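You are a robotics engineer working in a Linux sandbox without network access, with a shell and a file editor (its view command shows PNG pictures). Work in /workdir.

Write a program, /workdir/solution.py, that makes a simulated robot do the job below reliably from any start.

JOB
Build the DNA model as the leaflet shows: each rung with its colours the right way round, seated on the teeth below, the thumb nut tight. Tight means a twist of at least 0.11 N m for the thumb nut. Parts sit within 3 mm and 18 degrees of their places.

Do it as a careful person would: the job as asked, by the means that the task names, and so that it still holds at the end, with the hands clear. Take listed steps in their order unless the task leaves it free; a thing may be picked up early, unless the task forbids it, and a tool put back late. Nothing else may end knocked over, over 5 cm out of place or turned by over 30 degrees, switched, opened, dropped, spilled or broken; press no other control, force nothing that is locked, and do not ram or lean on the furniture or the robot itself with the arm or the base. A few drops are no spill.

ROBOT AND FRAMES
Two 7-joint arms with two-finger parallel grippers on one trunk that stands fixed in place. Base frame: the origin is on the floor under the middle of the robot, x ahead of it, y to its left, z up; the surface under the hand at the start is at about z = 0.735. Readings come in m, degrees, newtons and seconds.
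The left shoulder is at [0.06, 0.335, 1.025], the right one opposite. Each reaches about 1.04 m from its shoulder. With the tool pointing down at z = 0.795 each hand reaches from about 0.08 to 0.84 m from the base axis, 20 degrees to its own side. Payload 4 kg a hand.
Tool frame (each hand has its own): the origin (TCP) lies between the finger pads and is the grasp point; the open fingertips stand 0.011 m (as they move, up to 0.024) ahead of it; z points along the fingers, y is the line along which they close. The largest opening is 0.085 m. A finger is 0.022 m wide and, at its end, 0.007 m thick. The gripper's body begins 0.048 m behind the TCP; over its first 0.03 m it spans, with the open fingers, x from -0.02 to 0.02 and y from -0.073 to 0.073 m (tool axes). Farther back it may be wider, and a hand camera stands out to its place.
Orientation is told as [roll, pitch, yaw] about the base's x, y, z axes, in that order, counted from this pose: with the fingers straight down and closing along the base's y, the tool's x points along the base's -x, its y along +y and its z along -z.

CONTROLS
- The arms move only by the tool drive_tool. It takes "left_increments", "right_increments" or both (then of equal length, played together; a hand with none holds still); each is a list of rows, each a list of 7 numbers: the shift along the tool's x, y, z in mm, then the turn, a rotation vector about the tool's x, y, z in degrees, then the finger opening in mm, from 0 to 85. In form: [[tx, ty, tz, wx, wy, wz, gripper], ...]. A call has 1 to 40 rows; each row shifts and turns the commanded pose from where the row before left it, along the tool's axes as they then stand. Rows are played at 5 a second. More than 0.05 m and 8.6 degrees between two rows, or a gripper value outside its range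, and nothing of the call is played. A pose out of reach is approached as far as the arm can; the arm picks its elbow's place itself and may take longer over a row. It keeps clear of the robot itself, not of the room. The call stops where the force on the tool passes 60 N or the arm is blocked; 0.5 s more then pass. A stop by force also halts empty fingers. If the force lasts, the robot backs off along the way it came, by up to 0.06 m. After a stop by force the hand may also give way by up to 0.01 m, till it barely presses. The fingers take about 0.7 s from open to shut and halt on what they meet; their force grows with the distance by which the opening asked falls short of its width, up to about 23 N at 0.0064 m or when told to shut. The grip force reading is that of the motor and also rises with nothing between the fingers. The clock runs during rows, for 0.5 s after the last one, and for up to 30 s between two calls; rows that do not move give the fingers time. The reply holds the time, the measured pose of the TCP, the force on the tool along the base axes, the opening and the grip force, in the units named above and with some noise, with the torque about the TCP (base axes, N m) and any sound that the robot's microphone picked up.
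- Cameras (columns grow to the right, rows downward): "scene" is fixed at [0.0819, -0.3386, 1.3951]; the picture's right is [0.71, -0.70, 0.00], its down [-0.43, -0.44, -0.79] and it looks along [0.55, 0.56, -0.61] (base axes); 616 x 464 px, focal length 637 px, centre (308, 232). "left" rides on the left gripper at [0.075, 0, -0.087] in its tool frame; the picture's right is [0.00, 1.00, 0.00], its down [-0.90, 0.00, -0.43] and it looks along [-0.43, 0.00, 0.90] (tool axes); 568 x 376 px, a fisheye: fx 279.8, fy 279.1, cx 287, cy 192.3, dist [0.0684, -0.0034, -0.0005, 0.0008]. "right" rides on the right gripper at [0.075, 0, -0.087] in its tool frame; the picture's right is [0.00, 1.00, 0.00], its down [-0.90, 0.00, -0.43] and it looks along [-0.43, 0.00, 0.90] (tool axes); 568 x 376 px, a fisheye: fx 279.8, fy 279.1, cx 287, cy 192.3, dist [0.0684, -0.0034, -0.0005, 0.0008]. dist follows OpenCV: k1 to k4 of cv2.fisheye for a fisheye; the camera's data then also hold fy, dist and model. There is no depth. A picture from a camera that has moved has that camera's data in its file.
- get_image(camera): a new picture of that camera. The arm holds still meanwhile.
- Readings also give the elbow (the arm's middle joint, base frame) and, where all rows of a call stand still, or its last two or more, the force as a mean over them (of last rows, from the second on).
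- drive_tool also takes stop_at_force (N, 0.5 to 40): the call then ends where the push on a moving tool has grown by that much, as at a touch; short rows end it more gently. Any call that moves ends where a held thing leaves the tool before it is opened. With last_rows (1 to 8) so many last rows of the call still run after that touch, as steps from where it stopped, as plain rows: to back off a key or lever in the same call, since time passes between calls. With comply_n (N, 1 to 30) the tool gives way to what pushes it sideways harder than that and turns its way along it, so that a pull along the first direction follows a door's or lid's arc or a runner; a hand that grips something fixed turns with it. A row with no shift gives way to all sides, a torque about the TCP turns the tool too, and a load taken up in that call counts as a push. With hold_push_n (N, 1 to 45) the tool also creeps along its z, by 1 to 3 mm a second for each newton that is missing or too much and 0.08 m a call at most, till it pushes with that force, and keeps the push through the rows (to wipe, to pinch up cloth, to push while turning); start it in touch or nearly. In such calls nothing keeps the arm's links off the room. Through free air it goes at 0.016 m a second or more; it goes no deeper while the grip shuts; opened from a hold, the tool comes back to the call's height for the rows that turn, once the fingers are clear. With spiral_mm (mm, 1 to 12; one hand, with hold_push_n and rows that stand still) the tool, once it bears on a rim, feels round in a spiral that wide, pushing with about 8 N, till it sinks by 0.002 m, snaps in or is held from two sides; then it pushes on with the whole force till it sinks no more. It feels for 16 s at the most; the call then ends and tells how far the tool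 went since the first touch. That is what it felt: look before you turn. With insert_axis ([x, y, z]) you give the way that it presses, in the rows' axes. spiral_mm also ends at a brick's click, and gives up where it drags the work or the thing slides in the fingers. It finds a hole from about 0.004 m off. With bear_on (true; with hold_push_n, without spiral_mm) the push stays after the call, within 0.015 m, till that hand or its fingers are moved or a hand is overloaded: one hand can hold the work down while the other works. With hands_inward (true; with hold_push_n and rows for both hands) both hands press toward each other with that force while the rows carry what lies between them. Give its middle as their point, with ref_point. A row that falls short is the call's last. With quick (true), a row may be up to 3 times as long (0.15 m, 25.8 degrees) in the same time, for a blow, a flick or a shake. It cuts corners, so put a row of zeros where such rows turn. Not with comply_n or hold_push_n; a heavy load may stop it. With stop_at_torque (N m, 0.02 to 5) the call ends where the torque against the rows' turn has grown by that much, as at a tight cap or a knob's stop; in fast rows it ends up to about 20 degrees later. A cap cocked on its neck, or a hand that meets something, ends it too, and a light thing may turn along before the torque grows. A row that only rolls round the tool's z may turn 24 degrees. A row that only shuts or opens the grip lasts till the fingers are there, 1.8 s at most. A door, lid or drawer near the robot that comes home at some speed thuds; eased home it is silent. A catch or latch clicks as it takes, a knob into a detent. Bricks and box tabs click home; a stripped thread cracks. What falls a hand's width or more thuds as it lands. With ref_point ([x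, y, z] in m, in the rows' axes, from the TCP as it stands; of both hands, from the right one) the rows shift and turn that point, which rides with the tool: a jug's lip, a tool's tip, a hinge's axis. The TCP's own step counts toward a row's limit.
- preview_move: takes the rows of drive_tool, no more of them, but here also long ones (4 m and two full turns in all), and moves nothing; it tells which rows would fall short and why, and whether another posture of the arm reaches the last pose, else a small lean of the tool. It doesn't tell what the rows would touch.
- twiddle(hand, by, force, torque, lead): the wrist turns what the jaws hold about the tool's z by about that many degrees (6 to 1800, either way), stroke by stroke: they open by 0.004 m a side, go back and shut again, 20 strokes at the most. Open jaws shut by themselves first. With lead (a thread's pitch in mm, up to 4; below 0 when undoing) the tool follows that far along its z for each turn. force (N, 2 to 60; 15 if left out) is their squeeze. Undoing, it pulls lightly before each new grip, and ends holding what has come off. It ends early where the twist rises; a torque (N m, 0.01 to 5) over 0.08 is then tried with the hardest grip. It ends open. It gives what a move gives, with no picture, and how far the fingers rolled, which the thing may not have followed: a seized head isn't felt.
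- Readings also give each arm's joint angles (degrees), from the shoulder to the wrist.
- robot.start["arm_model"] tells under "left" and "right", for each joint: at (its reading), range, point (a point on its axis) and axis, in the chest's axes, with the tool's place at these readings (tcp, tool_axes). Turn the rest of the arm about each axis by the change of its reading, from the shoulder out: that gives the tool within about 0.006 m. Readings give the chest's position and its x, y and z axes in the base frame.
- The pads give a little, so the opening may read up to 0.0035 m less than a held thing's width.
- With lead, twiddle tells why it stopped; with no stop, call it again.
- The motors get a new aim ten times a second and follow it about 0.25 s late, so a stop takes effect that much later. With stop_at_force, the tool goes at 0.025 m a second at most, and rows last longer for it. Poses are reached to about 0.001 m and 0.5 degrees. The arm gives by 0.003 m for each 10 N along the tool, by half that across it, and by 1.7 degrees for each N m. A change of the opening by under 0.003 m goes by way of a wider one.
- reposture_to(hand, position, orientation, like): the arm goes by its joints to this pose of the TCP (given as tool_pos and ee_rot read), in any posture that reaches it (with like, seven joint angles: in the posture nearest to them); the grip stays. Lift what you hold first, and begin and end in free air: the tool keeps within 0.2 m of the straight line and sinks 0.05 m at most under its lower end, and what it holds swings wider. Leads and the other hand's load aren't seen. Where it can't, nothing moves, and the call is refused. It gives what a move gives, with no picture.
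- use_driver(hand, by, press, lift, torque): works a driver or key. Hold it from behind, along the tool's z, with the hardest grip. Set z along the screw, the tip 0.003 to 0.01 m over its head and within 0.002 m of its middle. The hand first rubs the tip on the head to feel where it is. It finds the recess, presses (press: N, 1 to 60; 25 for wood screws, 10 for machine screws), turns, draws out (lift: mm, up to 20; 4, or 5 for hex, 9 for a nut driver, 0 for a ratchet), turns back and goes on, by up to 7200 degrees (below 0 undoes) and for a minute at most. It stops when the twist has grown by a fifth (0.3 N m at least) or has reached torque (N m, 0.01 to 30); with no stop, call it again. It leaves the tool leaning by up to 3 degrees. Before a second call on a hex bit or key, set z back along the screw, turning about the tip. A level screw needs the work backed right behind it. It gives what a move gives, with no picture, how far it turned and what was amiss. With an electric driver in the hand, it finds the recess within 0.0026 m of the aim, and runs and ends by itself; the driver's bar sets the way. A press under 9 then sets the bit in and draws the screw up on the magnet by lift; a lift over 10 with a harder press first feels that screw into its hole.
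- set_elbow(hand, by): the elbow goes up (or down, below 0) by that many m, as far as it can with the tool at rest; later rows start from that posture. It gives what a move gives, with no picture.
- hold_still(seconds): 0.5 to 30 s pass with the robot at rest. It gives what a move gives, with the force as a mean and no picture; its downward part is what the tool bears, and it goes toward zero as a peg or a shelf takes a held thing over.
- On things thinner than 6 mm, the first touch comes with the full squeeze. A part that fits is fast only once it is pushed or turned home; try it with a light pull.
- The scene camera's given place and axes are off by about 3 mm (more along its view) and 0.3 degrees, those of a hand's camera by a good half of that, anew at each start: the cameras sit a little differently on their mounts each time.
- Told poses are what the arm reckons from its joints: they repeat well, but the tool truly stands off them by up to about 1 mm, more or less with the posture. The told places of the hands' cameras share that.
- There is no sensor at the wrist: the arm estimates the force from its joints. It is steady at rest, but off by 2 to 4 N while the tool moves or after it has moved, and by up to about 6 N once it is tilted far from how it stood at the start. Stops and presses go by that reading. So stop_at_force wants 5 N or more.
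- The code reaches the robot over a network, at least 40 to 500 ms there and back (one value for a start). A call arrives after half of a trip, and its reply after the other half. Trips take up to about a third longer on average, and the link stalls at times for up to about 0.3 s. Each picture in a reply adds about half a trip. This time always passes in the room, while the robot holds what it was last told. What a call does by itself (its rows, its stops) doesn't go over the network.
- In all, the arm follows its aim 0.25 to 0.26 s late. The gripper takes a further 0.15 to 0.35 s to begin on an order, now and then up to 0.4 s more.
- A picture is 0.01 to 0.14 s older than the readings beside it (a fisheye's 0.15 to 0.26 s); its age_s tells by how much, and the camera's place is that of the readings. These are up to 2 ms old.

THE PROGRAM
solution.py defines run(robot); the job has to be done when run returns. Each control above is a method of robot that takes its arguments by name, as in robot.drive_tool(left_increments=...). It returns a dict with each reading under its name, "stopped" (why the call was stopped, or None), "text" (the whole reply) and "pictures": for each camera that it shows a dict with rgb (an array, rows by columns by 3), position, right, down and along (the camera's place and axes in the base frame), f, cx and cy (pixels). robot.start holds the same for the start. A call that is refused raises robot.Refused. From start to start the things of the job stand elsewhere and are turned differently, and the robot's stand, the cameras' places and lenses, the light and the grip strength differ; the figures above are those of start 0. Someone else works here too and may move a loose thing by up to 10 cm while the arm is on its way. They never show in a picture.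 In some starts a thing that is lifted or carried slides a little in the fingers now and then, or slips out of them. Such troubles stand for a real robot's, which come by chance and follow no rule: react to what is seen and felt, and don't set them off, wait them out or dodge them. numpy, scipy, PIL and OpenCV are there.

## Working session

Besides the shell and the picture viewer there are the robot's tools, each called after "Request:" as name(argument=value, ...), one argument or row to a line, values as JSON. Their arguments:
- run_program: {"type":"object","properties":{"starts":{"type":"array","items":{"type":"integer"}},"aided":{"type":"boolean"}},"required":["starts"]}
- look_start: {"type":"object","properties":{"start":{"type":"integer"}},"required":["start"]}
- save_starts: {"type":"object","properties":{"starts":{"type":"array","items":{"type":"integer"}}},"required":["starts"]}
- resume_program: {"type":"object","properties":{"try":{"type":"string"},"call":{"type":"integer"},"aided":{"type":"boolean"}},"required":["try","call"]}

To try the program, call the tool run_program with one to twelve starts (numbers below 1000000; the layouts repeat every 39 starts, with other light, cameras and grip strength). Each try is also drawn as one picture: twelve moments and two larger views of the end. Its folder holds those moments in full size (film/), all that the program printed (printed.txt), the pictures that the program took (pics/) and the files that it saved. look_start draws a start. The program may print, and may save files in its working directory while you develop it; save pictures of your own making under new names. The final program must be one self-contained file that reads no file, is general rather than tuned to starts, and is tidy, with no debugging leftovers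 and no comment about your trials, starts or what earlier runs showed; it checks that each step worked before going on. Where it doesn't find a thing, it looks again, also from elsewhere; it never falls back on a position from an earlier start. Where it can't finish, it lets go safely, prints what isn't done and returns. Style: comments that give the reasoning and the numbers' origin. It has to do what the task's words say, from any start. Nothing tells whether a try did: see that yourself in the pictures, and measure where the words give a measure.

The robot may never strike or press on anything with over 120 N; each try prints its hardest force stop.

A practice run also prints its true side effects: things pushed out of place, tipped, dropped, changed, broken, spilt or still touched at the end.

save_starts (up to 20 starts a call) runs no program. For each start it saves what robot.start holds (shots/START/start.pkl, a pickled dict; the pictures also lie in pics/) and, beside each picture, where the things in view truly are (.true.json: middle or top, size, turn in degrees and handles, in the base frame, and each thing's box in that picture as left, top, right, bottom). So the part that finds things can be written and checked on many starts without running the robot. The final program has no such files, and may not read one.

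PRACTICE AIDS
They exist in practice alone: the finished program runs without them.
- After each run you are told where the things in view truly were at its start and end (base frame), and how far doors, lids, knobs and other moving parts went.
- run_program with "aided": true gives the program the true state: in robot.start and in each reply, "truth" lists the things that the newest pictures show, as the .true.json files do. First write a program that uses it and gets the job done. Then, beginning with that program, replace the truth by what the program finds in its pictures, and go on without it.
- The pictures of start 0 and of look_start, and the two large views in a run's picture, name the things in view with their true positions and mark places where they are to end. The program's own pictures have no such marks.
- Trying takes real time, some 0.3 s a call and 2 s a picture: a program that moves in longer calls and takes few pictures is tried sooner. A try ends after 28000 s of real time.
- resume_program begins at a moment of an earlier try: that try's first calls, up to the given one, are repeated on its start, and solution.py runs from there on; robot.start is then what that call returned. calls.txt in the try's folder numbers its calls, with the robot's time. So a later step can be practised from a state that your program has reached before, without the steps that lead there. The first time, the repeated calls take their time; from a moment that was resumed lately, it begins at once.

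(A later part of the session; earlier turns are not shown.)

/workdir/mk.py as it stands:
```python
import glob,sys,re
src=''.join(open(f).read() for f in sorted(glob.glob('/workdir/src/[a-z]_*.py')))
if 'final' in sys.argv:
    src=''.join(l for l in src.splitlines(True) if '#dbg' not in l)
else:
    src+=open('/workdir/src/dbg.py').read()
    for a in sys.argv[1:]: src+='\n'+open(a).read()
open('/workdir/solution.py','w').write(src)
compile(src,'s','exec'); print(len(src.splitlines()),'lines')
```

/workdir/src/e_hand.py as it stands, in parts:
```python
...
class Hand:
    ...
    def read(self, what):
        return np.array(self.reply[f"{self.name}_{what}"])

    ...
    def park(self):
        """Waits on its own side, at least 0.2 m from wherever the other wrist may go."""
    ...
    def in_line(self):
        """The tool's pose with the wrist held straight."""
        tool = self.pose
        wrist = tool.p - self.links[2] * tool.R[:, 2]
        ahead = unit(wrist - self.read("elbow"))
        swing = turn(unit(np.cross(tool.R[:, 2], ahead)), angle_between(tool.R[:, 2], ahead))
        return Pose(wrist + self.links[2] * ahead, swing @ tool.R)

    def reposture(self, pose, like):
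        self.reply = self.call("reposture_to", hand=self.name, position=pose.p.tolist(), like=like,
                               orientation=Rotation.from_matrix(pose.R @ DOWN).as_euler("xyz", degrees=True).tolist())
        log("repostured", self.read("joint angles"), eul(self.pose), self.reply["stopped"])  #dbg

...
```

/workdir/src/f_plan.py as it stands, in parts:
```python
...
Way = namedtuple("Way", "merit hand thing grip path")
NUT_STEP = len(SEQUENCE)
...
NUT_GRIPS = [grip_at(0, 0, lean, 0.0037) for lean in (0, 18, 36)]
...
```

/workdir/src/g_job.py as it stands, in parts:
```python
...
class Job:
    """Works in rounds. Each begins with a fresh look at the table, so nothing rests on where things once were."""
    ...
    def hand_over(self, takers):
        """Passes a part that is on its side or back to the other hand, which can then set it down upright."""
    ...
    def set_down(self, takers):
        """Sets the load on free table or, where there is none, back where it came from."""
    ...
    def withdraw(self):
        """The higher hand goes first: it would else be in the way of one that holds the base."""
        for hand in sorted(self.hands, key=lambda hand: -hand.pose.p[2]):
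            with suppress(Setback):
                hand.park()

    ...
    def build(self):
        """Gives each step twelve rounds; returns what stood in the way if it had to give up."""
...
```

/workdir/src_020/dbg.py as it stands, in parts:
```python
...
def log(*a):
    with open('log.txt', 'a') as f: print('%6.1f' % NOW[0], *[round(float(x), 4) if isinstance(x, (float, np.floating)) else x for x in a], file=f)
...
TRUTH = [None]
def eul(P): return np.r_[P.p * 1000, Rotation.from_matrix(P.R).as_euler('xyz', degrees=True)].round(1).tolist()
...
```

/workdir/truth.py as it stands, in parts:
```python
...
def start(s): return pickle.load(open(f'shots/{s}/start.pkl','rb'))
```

```bash
cd /workdir && grep -h -A1 "hold base" runs/018_*/log.txt runs/019_*/log.txt | grep -o "gap [-0-9.]*" | tr '\n' ' '; cat > src/xnut.py <<'E'
_model_parts = model_parts
def model_parts(built): return _model_parts(0)
class Enough(Exception): pass
def nut_truth(): return [(t['centre'], t['tilt']) for t in TRUTH[0] or [] if 'nut' in t['name']]
def run(robot):
    rng = np.random.default_rng(int(np.asarray(robot.start['pictures']['scene']['rgb']).sum()))
    job = Job(robot); job.built = NUT_STEP
    state = dict(looks=0, sets=0)
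    look, set_nut = job.nut_on_rod, job.set_nut
    def f_look(hand, grip):
        nut, gap = look(hand, grip); state['looks'] += 1
        log('LOOK', state['looks'], nut_truth())
        if state['looks'] > 1: raise Enough
        return nut, 0
    def f_set():
        state['sets'] += 1
        log('SET', state, nut_truth())
        if nut_truth() and nut_truth()[0][1] > 90:
            _, hand, thing, grip, path = job.load
            g = min(NUT_GRIPS, key=lambda g: abs(g.R[2, 2] - grip.R[2, 2]))
            job.load = Way(0, hand, thing._replace(roll=180), g, path)
            takers = job.takers(); job.hand_over(takers); job.set_down(takers)
        else: set_nut()
    job.nut_on_rod, job.set_nut = f_look, f_set
    try: log('BUILD', job.build())
    except Enough: pass
    job.withdraw()
    hand = job.hands[int(rng.integers(2))]
    like = [[27.8, 8.1, 79.9, 106.9, 171.8, -71.9, -9.8], [-98, 40, -108, 108, -143, -87, 0]][int(rng.integers(2))]
    log('FLIP', hand.name, hand.read('joint angles'), like)
    rest = hand.pose
    for pose in [hand.in_line()] * 2 + [rest]:
        try: hand.reposture(pose, like)
        except Setback as e: log('REFUSED', e)
    hand.parked = False; log('UNFLIP'); hand.park(); log('END', hand.read('joint angles'), eul(hand.pose))
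E
python mk.py src/xnut.py
```

```text
1955 lines
```

Request:
run_program(
  starts=[2,13,25,32,18,23,24,29],
  aided=true,
)

```text
start 2: the program ran to its end; ended at 836 s after 375 calls; force stops 0; side effects: none; picture: runs/021_start2/film.png
truly, at the start (base frame, m): helix stand middle [0.573, 0.144, 0.842], turned -20.0 degrees; green and red rung middle [0.479, 0.444, 0.761], turned -90.0 degrees; blue and yellow rung middle [0.69, 0.488, 0.747], turned -31.0 degrees; green and red rung middle [0.573, -0.033, 0.761], turned -91.0 degrees; blue and yellow rung middle [0.48, 0.321, 0.761], turned -90.0 degrees; blue and yellow rung middle [0.691, 0.309, 0.748], turned 88.0 degrees; green and red rung middle [0.595, -0.154, 0.753], turned -98.0 degrees; blue and yellow rung middle [0.564, 0.445, 0.761], turned -90.0 degrees; green and red rung middle [0.441, -0.013, 0.748], turned -1.0 degrees; green and red rung middle [0.658, -0.035, 0.761], turned -91.0 degrees; blue and yellow rung middle [0.565, 0.321, 0.761], turned -90.0 degrees; green and red rung middle [0.407, -0.105, 0.746], turned -121.0 degrees; thumb nut middle [0.693, -0.165, 0.747], turned 2.0 degrees; rung board middle [0.571, -0.095, 0.747], turned -91.0 degrees; rung board middle [0.564, 0.383, 0.747], turned -90.0 degrees; folded blue t-shirt middle [0.576, -0.417, 0.766], turned -89.0 degrees
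truly, at the end (base frame, m): helix stand middle [0.573, 0.146, 0.842], turned -20.0 degrees; green and red rung middle [0.479, 0.444, 0.761], turned -90.0 degrees; blue and yellow rung middle [0.69, 0.488, 0.747], turned -31.0 degrees; green and red rung middle [0.573, -0.033, 0.761], turned -91.0 degrees; blue and yellow rung middle [0.48, 0.321, 0.761], turned -90.0 degrees; blue and yellow rung middle [0.691, 0.309, 0.748], turned 88.0 degrees; green and red rung middle [0.595, -0.154, 0.753], turned -98.0 degrees; blue and yellow rung middle [0.564, 0.445, 0.761], turned -90.0 degrees; green and red rung middle [0.441, -0.013, 0.748], turned -1.0 degrees; green and red rung middle [0.658, -0.035, 0.761], turned -91.0 degrees; blue and yellow rung middle [0.565, 0.321, 0.761], turned -90.0 degrees; green and red rung middle [0.407, -0.105, 0.746], turned -121.0 degrees; thumb nut middle [0.573, 0.146, 0.778], turned -125.0 degrees; folded blue t-shirt middle [0.576, -0.417, 0.766], turned -89.0 degrees; folded green t-shirt middle [0.578, -0.413, 0.745], turned -91.0 degrees; rung board middle [0.564, 0.383, 0.747], turned -90.0 degrees

start 13: the program ran to its end; ended at 909 s after 408 calls; force stops 0; side effects: none; picture: runs/021_start13/film.png
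truly, at the start (base frame, m): helix stand middle [0.521, 0.079, 0.842], turned -117.0 degrees; green and red rung middle [0.547, 0.409, 0.753], turned 119.0 degrees; blue and yellow rung middle [0.777, 0.368, 0.745], turned -77.0 degrees; green and red rung middle [0.625, -0.078, 0.761], turned -90.0 degrees; blue and yellow rung middle [0.54, 0.258, 0.761], turned -90.0 degrees; blue and yellow rung middle [0.776, 0.241, 0.748], turned 158.0 degrees; green and red rung middle [0.639, -0.187, 0.753], turned 135.0 degrees; blue and yellow rung middle [0.625, 0.382, 0.761], turned -90.0 degrees; green and red rung middle [0.54, -0.078, 0.761], turned -90.0 degrees; green and red rung middle [0.773, -0.09, 0.745], turned 59.0 degrees; blue and yellow rung middle [0.625, 0.258, 0.761], turned -90.0 degrees; green and red rung middle [0.521, -0.225, 0.753], turned 85.0 degrees; thumb nut middle [0.751, -0.234, 0.747], turned -46.0 degrees; rung board middle [0.625, -0.14, 0.747], turned -90.0 degrees; rung board middle [0.625, 0.32, 0.747], turned -90.0 degrees; folded blue t-shirt middle [0.626, -0.467, 0.766], turned -89.0 degrees
truly, at the end (base frame, m): helix stand middle [0.521, 0.081, 0.842], turned -117.0 degrees; green and red rung middle [0.547, 0.409, 0.753], turned 119.0 degrees; blue and yellow rung middle [0.777, 0.368, 0.745], turned -77.0 degrees; green and red rung middle [0.625, -0.078, 0.761], turned -90.0 degrees; blue and yellow rung middle [0.54, 0.258, 0.761], turned -90.0 degrees; blue and yellow rung middle [0.776, 0.241, 0.748], turned 158.0 degrees; green and red rung middle [0.639, -0.187, 0.753], turned 135.0 degrees; blue and yellow rung middle [0.625, 0.382, 0.761], turned -90.0 degrees; green and red rung middle [0.54, -0.078, 0.761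], turned -90.0 degrees; green and red rung middle [0.773, -0.09, 0.745], turned 59.0 degrees; blue and yellow rung middle [0.625, 0.258, 0.761], turned -90.0 degrees; green and red rung middle [0.521, -0.225, 0.753], turned 85.0 degrees; thumb nut middle [0.521, 0.081, 0.778], turned 161.0 degrees; folded blue t-shirt middle [0.626, -0.467, 0.766], turned -89.0 degrees; folded green t-shirt middle [0.628, -0.463, 0.745], turned -91.0 degrees
solution.py:1728: UserWarning: Gimbal lock detected. Setting third angle to zero since it is not possible to uniquely determine all angles.
  self.hand_over(takers)

start 25: the program ran to its end; ended at 828 s after 396 calls; force stops 0; side effects: none; picture: runs/021_start25/film.png
truly, at the start (base frame, m): helix stand middle [0.442, 0.084, 0.842], turned 39.0 degrees; green and red rung middle [0.49, 0.401, 0.761], turned -93.0 degrees; blue and yellow rung middle [0.671, 0.434, 0.753], turned -17.0 degrees; green and red rung middle [0.591, -0.089, 0.761], turned -97.0 degrees; blue and yellow rung middle [0.483, 0.277, 0.761], turned -93.0 degrees; blue and yellow rung middle [0.653, 0.268, 0.761], turned -93.0 degrees; green and red rung middle [0.576, -0.213, 0.761], turned -97.0 degrees; blue and yellow rung middle [0.575, 0.396, 0.761], turned -93.0 degrees; green and red rung middle [0.507, -0.079, 0.761], turned -97.0 degrees; green and red rung middle [0.675, -0.1, 0.761], turned -97.0 degrees; blue and yellow rung middle [0.568, 0.272, 0.761], turned -93.0 degrees; green and red rung middle [0.492, -0.202, 0.761], turned -97.0 degrees; thumb nut middle [0.649, -0.204, 0.754], turned 124.0 degrees; rung board middle [0.571, 0.334, 0.747], turned -93.0 degrees; rung board middle [0.584, -0.151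, 0.747], turned -97.0 degrees; folded blue t-shirt middle [0.576, -0.467, 0.766], turned -89.0 degrees
truly, at the end (base frame, m): helix stand middle [0.389, 0.122, 0.842], turned 39.0 degrees; green and red rung middle [0.49, 0.401, 0.761], turned -93.0 degrees; blue and yellow rung middle [0.671, 0.434, 0.753], turned -17.0 degrees; green and red rung middle [0.591, -0.089, 0.761], turned -97.0 degrees; blue and yellow rung middle [0.483, 0.277, 0.761], turned -93.0 degrees; blue and yellow rung middle [0.653, 0.268, 0.761], turned -93.0 degrees; green and red rung middle [0.576, -0.213, 0.761], turned -97.0 degrees; blue and yellow rung middle [0.575, 0.396, 0.761], turned -93.0 degrees; green and red rung middle [0.507, -0.079, 0.761], turned -97.0 degrees; green and red rung middle [0.675, -0.1, 0.761], turned -97.0 degrees; blue and yellow rung middle [0.568, 0.272, 0.761], turned -93.0 degrees; green and red rung middle [0.492, -0.202, 0.761], turned -97.0 degrees; thumb nut middle [0.389, 0.122, 0.778], turned -46.0 degrees; folded blue t-shirt middle [0.576, -0.467, 0.766], turned -89.0 degrees; folded green t-shirt middle [0.578, -0.463, 0.745], turned -91.0 degrees
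solution.py:1728: UserWarning: Gimbal lock detected. Setting third angle to zero since it is not possible to uniquely determine all angles.
  self.hand_over(takers)

start 32: the program crashed; ended at 703 s after 328 calls; force stops 0; side effects: none; picture: runs/021_start32/film.png
truly, at the start (base frame, m): helix stand middle [0.682, 0.079, 0.842], turned 95.0 degrees; green and red rung middle [0.49, 0.382, 0.761], turned -90.0 degrees; blue and yellow rung middle [0.684, 0.388, 0.753], turned 88.0 degrees; green and red rung middle [0.59, -0.078, 0.761], turned -98.0 degrees; blue and yellow rung middle [0.49, 0.258, 0.761], turned -90.0 degrees; blue and yellow rung middle [0.716, 0.253, 0.748], turned 24.0 degrees; green and red rung middle [0.573, -0.201, 0.761], turned -98.0 degrees; blue and yellow rung middle [0.575, 0.382, 0.761], turned -90.0 degrees; green and red rung middle [0.489, -0.063, 0.756], turned -108.0 degrees; green and red rung middle [0.674, -0.089, 0.761], turned -98.0 degrees; blue and yellow rung middle [0.575, 0.258, 0.761], turned -90.0 degrees; green and red rung middle [0.489, -0.189, 0.761], turned -98.0 degrees; thumb nut middle [0.697, -0.243, 0.746], turned 5.0 degrees; rung board middle [0.582, -0.139, 0.747], turned -98.0 degrees; rung board middle [0.575, 0.32, 0.747], turned -90.0 degrees
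truly, at the end (base frame, m): helix stand middle [0.67, 0.1, 0.842], turned 93.0 degrees; green and red rung middle [0.49, 0.382, 0.761], turned -90.0 degrees; blue and yellow rung middle [0.684, 0.388, 0.753], turned 88.0 degrees; green and red rung middle [0.59, -0.078, 0.761], turned -98.0 degrees; blue and yellow rung middle [0.49, 0.258, 0.761], turned -90.0 degrees; blue and yellow rung middle [0.716, 0.253, 0.748], turned 24.0 degrees; green and red rung middle [0.573, -0.201, 0.761], turned -98.0 degrees; blue and yellow rung middle [0.575, 0.382, 0.761], turned -90.0 degrees; green and red rung middle [0.489, -0.063, 0.756], turned -108.0 degrees; green and red rung middle [0.674, -0.089, 0.761], turned -98.0 degrees; blue and yellow rung middle [0.575, 0.258, 0.761], turned -90.0 degrees; green and red rung middle [0.489, -0.189, 0.761], turned -98.0 degrees; thumb nut middle [0.67, 0.1, 0.95], turned -119.0 degrees; folded blue t-shirt middle [0.576, -0.467, 0.766], turned -89.0 degrees; folded green t-shirt middle [0.578, -0.463, 0.745], turned -91.0 degrees
solution.py:1728: UserWarning: Gimbal lock detected. Setting third angle to zero since it is not possible to uniquely determine all angles.
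  self.hand_over(takers)
Traceback (most recent call last):
  File "solution.py", line 1955, in run
    hand.parked = False; log('UNFLIP'); hand.park(); log('END', hand.read('joint angles'), eul(hand.pose))
                                        ~~~~~~~~~^^
  File "solution.py", line 973, in park
    self.travel(self.upright([0.3, 0.05 + 0.5 * self.side, 1.03], joint7))
    ~~~~~~~~~~~^^^^^^^^^^^^^^^^^^^^^^^^^^^^^^^^^^^^^^^^^^^^^^^^^^^^^^^^^^^
  File "solution.py", line 964, in travel
    raise Setback(f"the {self.name} arm cannot reach {np.round(path[-1].p, 2)}")
<run_path>.Setback: the right arm cannot reach [ 0.3  -0.45  1.03]

start 18: the program crashed; ended at 789 s after 381 calls; force stops 0; side effects: none; picture: runs/021_start18/film.png
truly, at the start (base frame, m): helix stand middle [0.68, 0.15, 0.842], turned 78.0 degrees; green and red rung middle [0.49, 0.432, 0.761], turned -90.0 degrees; blue and yellow rung middle [0.662, 0.451, 0.756], turned -17.0 degrees; green and red rung middle [0.575, -0.028, 0.761], turned -90.0 degrees; blue and yellow rung middle [0.464, 0.307, 0.753], turned 99.0 degrees; blue and yellow rung middle [0.66, 0.308, 0.761], turned -90.0 degrees; green and red rung middle [0.599, -0.167, 0.753], turned -147.0 degrees; blue and yellow rung middle [0.575, 0.432, 0.761], turned -90.0 degrees; green and red rung middle [0.49, -0.028, 0.761], turned -90.0 degrees; green and red rung middle [0.66, -0.028, 0.761], turned -90.0 degrees; blue and yellow rung middle [0.575, 0.308, 0.761], turned -90.0 degrees; green and red rung middle [0.475, -0.198, 0.753], turned -160.0 degrees; thumb nut middle [0.716, -0.199, 0.742], turned 175.0 degrees; rung board middle [0.575, -0.09, 0.747], turned -90.0 degrees; rung board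 middle [0.575, 0.37, 0.747], turned -90.0 degrees; folded blue t-shirt middle [0.576, -0.417, 0.766], turned -89.0 degrees
truly, at the end (base frame, m): helix stand middle [0.67, 0.17, 0.842], turned 78.0 degrees; green and red rung middle [0.49, 0.432, 0.761], turned -90.0 degrees; blue and yellow rung middle [0.662, 0.451, 0.756], turned -17.0 degrees; green and red rung middle [0.575, -0.028, 0.761], turned -90.0 degrees; blue and yellow rung middle [0.464, 0.307, 0.753], turned 99.0 degrees; blue and yellow rung middle [0.66, 0.308, 0.761], turned -90.0 degrees; green and red rung middle [0.599, -0.167, 0.753], turned -147.0 degrees; blue and yellow rung middle [0.575, 0.432, 0.761], turned -90.0 degrees; green and red rung middle [0.49, -0.028, 0.761], turned -90.0 degrees; green and red rung middle [0.66, -0.028, 0.761], turned -90.0 degrees; blue and yellow rung middle [0.575, 0.308, 0.761], turned -90.0 degrees; green and red rung middle [0.475, -0.198, 0.753], turned -160.0 degrees; thumb nut middle [0.671, 0.17, 0.778], turned 17.0 degrees; folded blue t-shirt middle [0.576, -0.417, 0.766], turned -89.0 degrees; folded green t-shirt middle [0.578, -0.413, 0.745], turned -91.0 degrees; rung board middle [0.575, 0.37, 0.747], turned -90.0 degrees
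solution.py:1728: UserWarning: Gimbal lock detected. Setting third angle to zero since it is not possible to uniquely determine all angles.
  self.hand_over(takers)
Traceback (most recent call last):
  File "solution.py", line 1955, in run
    hand.parked = False; log('UNFLIP'); hand.park(); log('END', hand.read('joint angles'), eul(hand.pose))
                                        ~~~~~~~~~^^
  File "solution.py", line 973, in park
    self.travel(self.upright([0.3, 0.05 + 0.5 * self.side, 1.03], joint7))
    ~~~~~~~~~~~^^^^^^^^^^^^^^^^^^^^^^^^^^^^^^^^^^^^^^^^^^^^^^^^^^^^^^^^^^^
  File "solution.py", line 964, in travel
    raise Setback(f"the {self.name} arm cannot reach {np.round(path[-1].p, 2)}")
<run_path>.Setback: the left arm cannot reach [0.3  0.55 1.03]

start 23: the program ran to its end; ended at 753 s after 384 calls; force stops 0; side effects: none; picture: runs/021_start23/film.png
truly, at the start (base frame, m): helix stand middle [0.726, 0.238, 0.842], turned 124.0 degrees; green and red rung middle [0.522, 0.553, 0.753], turned -99.0 degrees; blue and yellow rung middle [0.701, 0.632, 0.745], turned 131.0 degrees; green and red rung middle [0.628, 0.059, 0.761], turned -90.0 degrees; blue and yellow rung middle [0.54, 0.408, 0.761], turned -90.0 degrees; blue and yellow rung middle [0.71, 0.408, 0.761], turned -90.0 degrees; green and red rung middle [0.67, -0.068, 0.753], turned -90.0 degrees; blue and yellow rung middle [0.625, 0.532, 0.761], turned -90.0 degrees; green and red rung middle [0.445, 0.097, 0.745], turned -144.0 degrees; green and red rung middle [0.713, 0.059, 0.761], turned -90.0 degrees; blue and yellow rung middle [0.625, 0.408, 0.761], turned -90.0 degrees; green and red rung middle [0.499, -0.088, 0.748], turned 134.0 degrees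; thumb nut middle [0.713, -0.065, 0.758], turned -90.0 degrees; folded blue t-shirt middle [0.626, -0.317, 0.766], turned -89.0 degrees; folded green t-shirt middle [0.628, -0.313, 0.745], turned -91.0 degrees; rung board middle [0.628, -0.003, 0.747], turned -90.0 degrees
truly, at the end (base frame, m): helix stand middle [0.707, 0.227, 0.842], turned 124.0 degrees; green and red rung middle [0.522, 0.553, 0.753], turned -99.0 degrees; blue and yellow rung middle [0.701, 0.632, 0.745], turned 131.0 degrees; green and red rung middle [0.628, 0.059, 0.761], turned -90.0 degrees; blue and yellow rung middle [0.54, 0.408, 0.761], turned -90.0 degrees; blue and yellow rung middle [0.71, 0.408, 0.761], turned -90.0 degrees; green and red rung middle [0.67, -0.068, 0.753], turned -90.0 degrees; blue and yellow rung middle [0.625, 0.532, 0.761], turned -90.0 degrees; green and red rung middle [0.445, 0.097, 0.745], turned -144.0 degrees; green and red rung middle [0.713, 0.059, 0.761], turned -90.0 degrees; blue and yellow rung middle [0.625, 0.408, 0.761], turned -90.0 degrees; green and red rung middle [0.499, -0.088, 0.748], turned 134.0 degrees; thumb nut middle [0.707, 0.227, 0.778], turned -115.0 degrees; folded blue t-shirt middle [0.626, -0.317, 0.766], turned -89.0 degrees; rung board middle [0.625, 0.47, 0.747], turned -90.0 degrees
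solution.py:1728: UserWarning: Gimbal lock detected. Setting third angle to zero since it is not possible to uniquely determine all angles.
  self.hand_over(takers)

start 24: the program crashed; ended at 487 s after 255 calls; force stops 0; side effects: none; picture: runs/021_start24/film.png
truly, at the start (base frame, m): helix stand middle [0.545, 0.141, 0.842], turned -50.0 degrees; green and red rung middle [0.489, 0.446, 0.761], turned -94.0 degrees; blue and yellow rung middle [0.671, 0.477, 0.753], turned -140.0 degrees; green and red rung middle [0.575, -0.028, 0.761], turned -90.0 degrees; blue and yellow rung middle [0.48, 0.322, 0.761], turned -94.0 degrees; blue and yellow rung middle [0.65, 0.31, 0.761], turned -94.0 degrees; green and red rung middle [0.575, -0.152, 0.761], turned -90.0 degrees; blue and yellow rung middle [0.574, 0.44, 0.761], turned -94.0 degrees; green and red rung middle [0.42, -0.014, 0.748], turned 9.0 degrees; green and red rung middle [0.66, -0.028, 0.761], turned -90.0 degrees; blue and yellow rung middle [0.565, 0.316, 0.761], turned -94.0 degrees; green and red rung middle [0.482, -0.203, 0.753], turned -144.0 degrees; thumb nut middle [0.66, -0.152, 0.758], turned -90.0 degrees; rung board middle [0.569, 0.378, 0.747], turned -94.0 degrees; folded blue t-shirt middle [0.576, -0.417, 0.766], turned -89.0 degrees; folded green t-shirt middle [0.578, -0.413, 0.745], turned -91.0 degrees
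truly, at the end (base frame, m): helix stand middle [0.544, 0.143, 0.842], turned -50.0 degrees; green and red rung middle [0.489, 0.446, 0.761], turned -94.0 degrees; blue and yellow rung middle [0.671, 0.477, 0.753], turned -140.0 degrees; green and red rung middle [0.575, -0.028, 0.761], turned -90.0 degrees; blue and yellow rung middle [0.48, 0.322, 0.761], turned -94.0 degrees; blue and yellow rung middle [0.65, 0.31, 0.761], turned -94.0 degrees; green and red rung middle [0.575, -0.152, 0.761], turned -90.0 degrees; blue and yellow rung middle [0.574, 0.44, 0.761], turned -94.0 degrees; green and red rung middle [0.42, -0.014, 0.748], turned 9.0 degrees; green and red rung middle [0.66, -0.028, 0.761], turned -90.0 degrees; blue and yellow rung middle [0.565, 0.316, 0.761], turned -94.0 degrees; green and red rung middle [0.482, -0.203, 0.753], turned -144.0 degrees; thumb nut middle [0.544, 0.143, 0.95], turned 158.0 degrees; folded blue t-shirt middle [0.576, -0.417, 0.766], turned -89.0 degrees; folded green t-shirt middle [0.578, -0.413, 0.745], turned -91.0 degrees; rung board middle [0.569, 0.378, 0.747], turned -94.0 degrees
solution.py:1728: UserWarning: Gimbal lock detected. Setting third angle to zero since it is not possible to uniquely determine all angles.
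  self.hand_over(takers)
solution.py:1942: UserWarning: Gimbal lock detected. Setting third angle to zero since it is not possible to uniquely determine all angles.
  takers = job.takers(); job.hand_over(takers); job.set_down(takers)
Traceback (most recent call last):
  File "solution.py", line 1955, in run
    hand.parked = False; log('UNFLIP'); hand.park(); log('END', hand.read('joint angles'), eul(hand.pose))
                                        ~~~~~~~~~^^
  File "solution.py", line 973, in park
    self.travel(self.upright([0.3, 0.05 + 0.5 * self.side, 1.03], joint7))
    ~~~~~~~~~~~^^^^^^^^^^^^^^^^^^^^^^^^^^^^^^^^^^^^^^^^^^^^^^^^^^^^^^^^^^^
  File "solution.py", line 964, in travel
    raise Setback(f"the {self.name} arm cannot reach {np.round(path[-1].p, 2)}")
<run_path>.Setback: the left arm cannot reach [0.3  0.55 1.03]

start 29: the program crashed; ended at 488 s after 245 calls; force stops 0; side effects: none; picture: runs/021_start29/film.png
truly, at the start (base frame, m): helix stand middle [0.658, 0.148, 0.842], turned 180.0 degrees; green and red rung middle [0.49, 0.432, 0.761], turned -90.0 degrees; blue and yellow rung middle [0.667, 0.479, 0.753], turned 111.0 degrees; green and red rung middle [0.575, -0.028, 0.761], turned -90.0 degrees; blue and yellow rung middle [0.49, 0.308, 0.761], turned -90.0 degrees; blue and yellow rung middle [0.66, 0.308, 0.761], turned -90.0 degrees; green and red rung middle [0.575, -0.152, 0.761], turned -90.0 degrees; blue and yellow rung middle [0.575, 0.432, 0.761], turned -90.0 degrees; green and red rung middle [0.49, -0.028, 0.761], turned -90.0 degrees; green and red rung middle [0.66, -0.028, 0.761], turned -90.0 degrees; blue and yellow rung middle [0.575, 0.308, 0.761], turned -90.0 degrees; green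 and red rung middle [0.468, -0.188, 0.753], turned -156.0 degrees; thumb nut middle [0.676, -0.186, 0.75], turned 115.0 degrees; rung board middle [0.575, -0.09, 0.747], turned -90.0 degrees; folded blue t-shirt middle [0.576, -0.417, 0.766], turned -89.0 degrees; folded green t-shirt middle [0.578, -0.413, 0.745], turned -91.0 degrees
truly, at the end (base frame, m): helix stand middle [0.657, 0.149, 0.842], turned 180.0 degrees; green and red rung middle [0.49, 0.432, 0.761], turned -90.0 degrees; blue and yellow rung middle [0.667, 0.479, 0.753], turned 111.0 degrees; green and red rung middle [0.575, -0.028, 0.761], turned -90.0 degrees; blue and yellow rung middle [0.49, 0.308, 0.761], turned -90.0 degrees; blue and yellow rung middle [0.66, 0.308, 0.761], turned -90.0 degrees; green and red rung middle [0.575, -0.152, 0.761], turned -90.0 degrees; blue and yellow rung middle [0.575, 0.432, 0.761], turned -90.0 degrees; green and red rung middle [0.49, -0.028, 0.761], turned -90.0 degrees; green and red rung middle [0.66, -0.028, 0.761], turned -90.0 degrees; blue and yellow rung middle [0.575, 0.308, 0.761], turned -90.0 degrees; green and red rung middle [0.468, -0.188, 0.753], turned -156.0 degrees; thumb nut middle [0.657, 0.149, 0.95], turned 81.0 degrees; folded blue t-shirt middle [0.576, -0.417, 0.766], turned -89.0 degrees; folded green t-shirt middle [0.578, -0.413, 0.745], turned -91.0 degrees; rung board middle [0.575, 0.37, 0.747], turned -90.0 degrees
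solution.py:1728: UserWarning: Gimbal lock detected. Setting third angle to zero since it is not possible to uniquely determine all angles.
  self.hand_over(takers)
Traceback (most recent call last):
  File "solution.py", line 1955, in run
    hand.parked = False; log('UNFLIP'); hand.park(); log('END', hand.read('joint angles'), eul(hand.pose))
                                        ~~~~~~~~~^^
  File "solution.py", line 973, in park
    self.travel(self.upright([0.3, 0.05 + 0.5 * self.side, 1.03], joint7))
    ~~~~~~~~~~~^^^^^^^^^^^^^^^^^^^^^^^^^^^^^^^^^^^^^^^^^^^^^^^^^^^^^^^^^^^
  File "solution.py", line 964, in travel
    raise Setback(f"the {self.name} arm cannot reach {np.round(path[-1].p, 2)}")
<run_path>.Setback: the left arm cannot reach [0.3  0.55 1.03]
```

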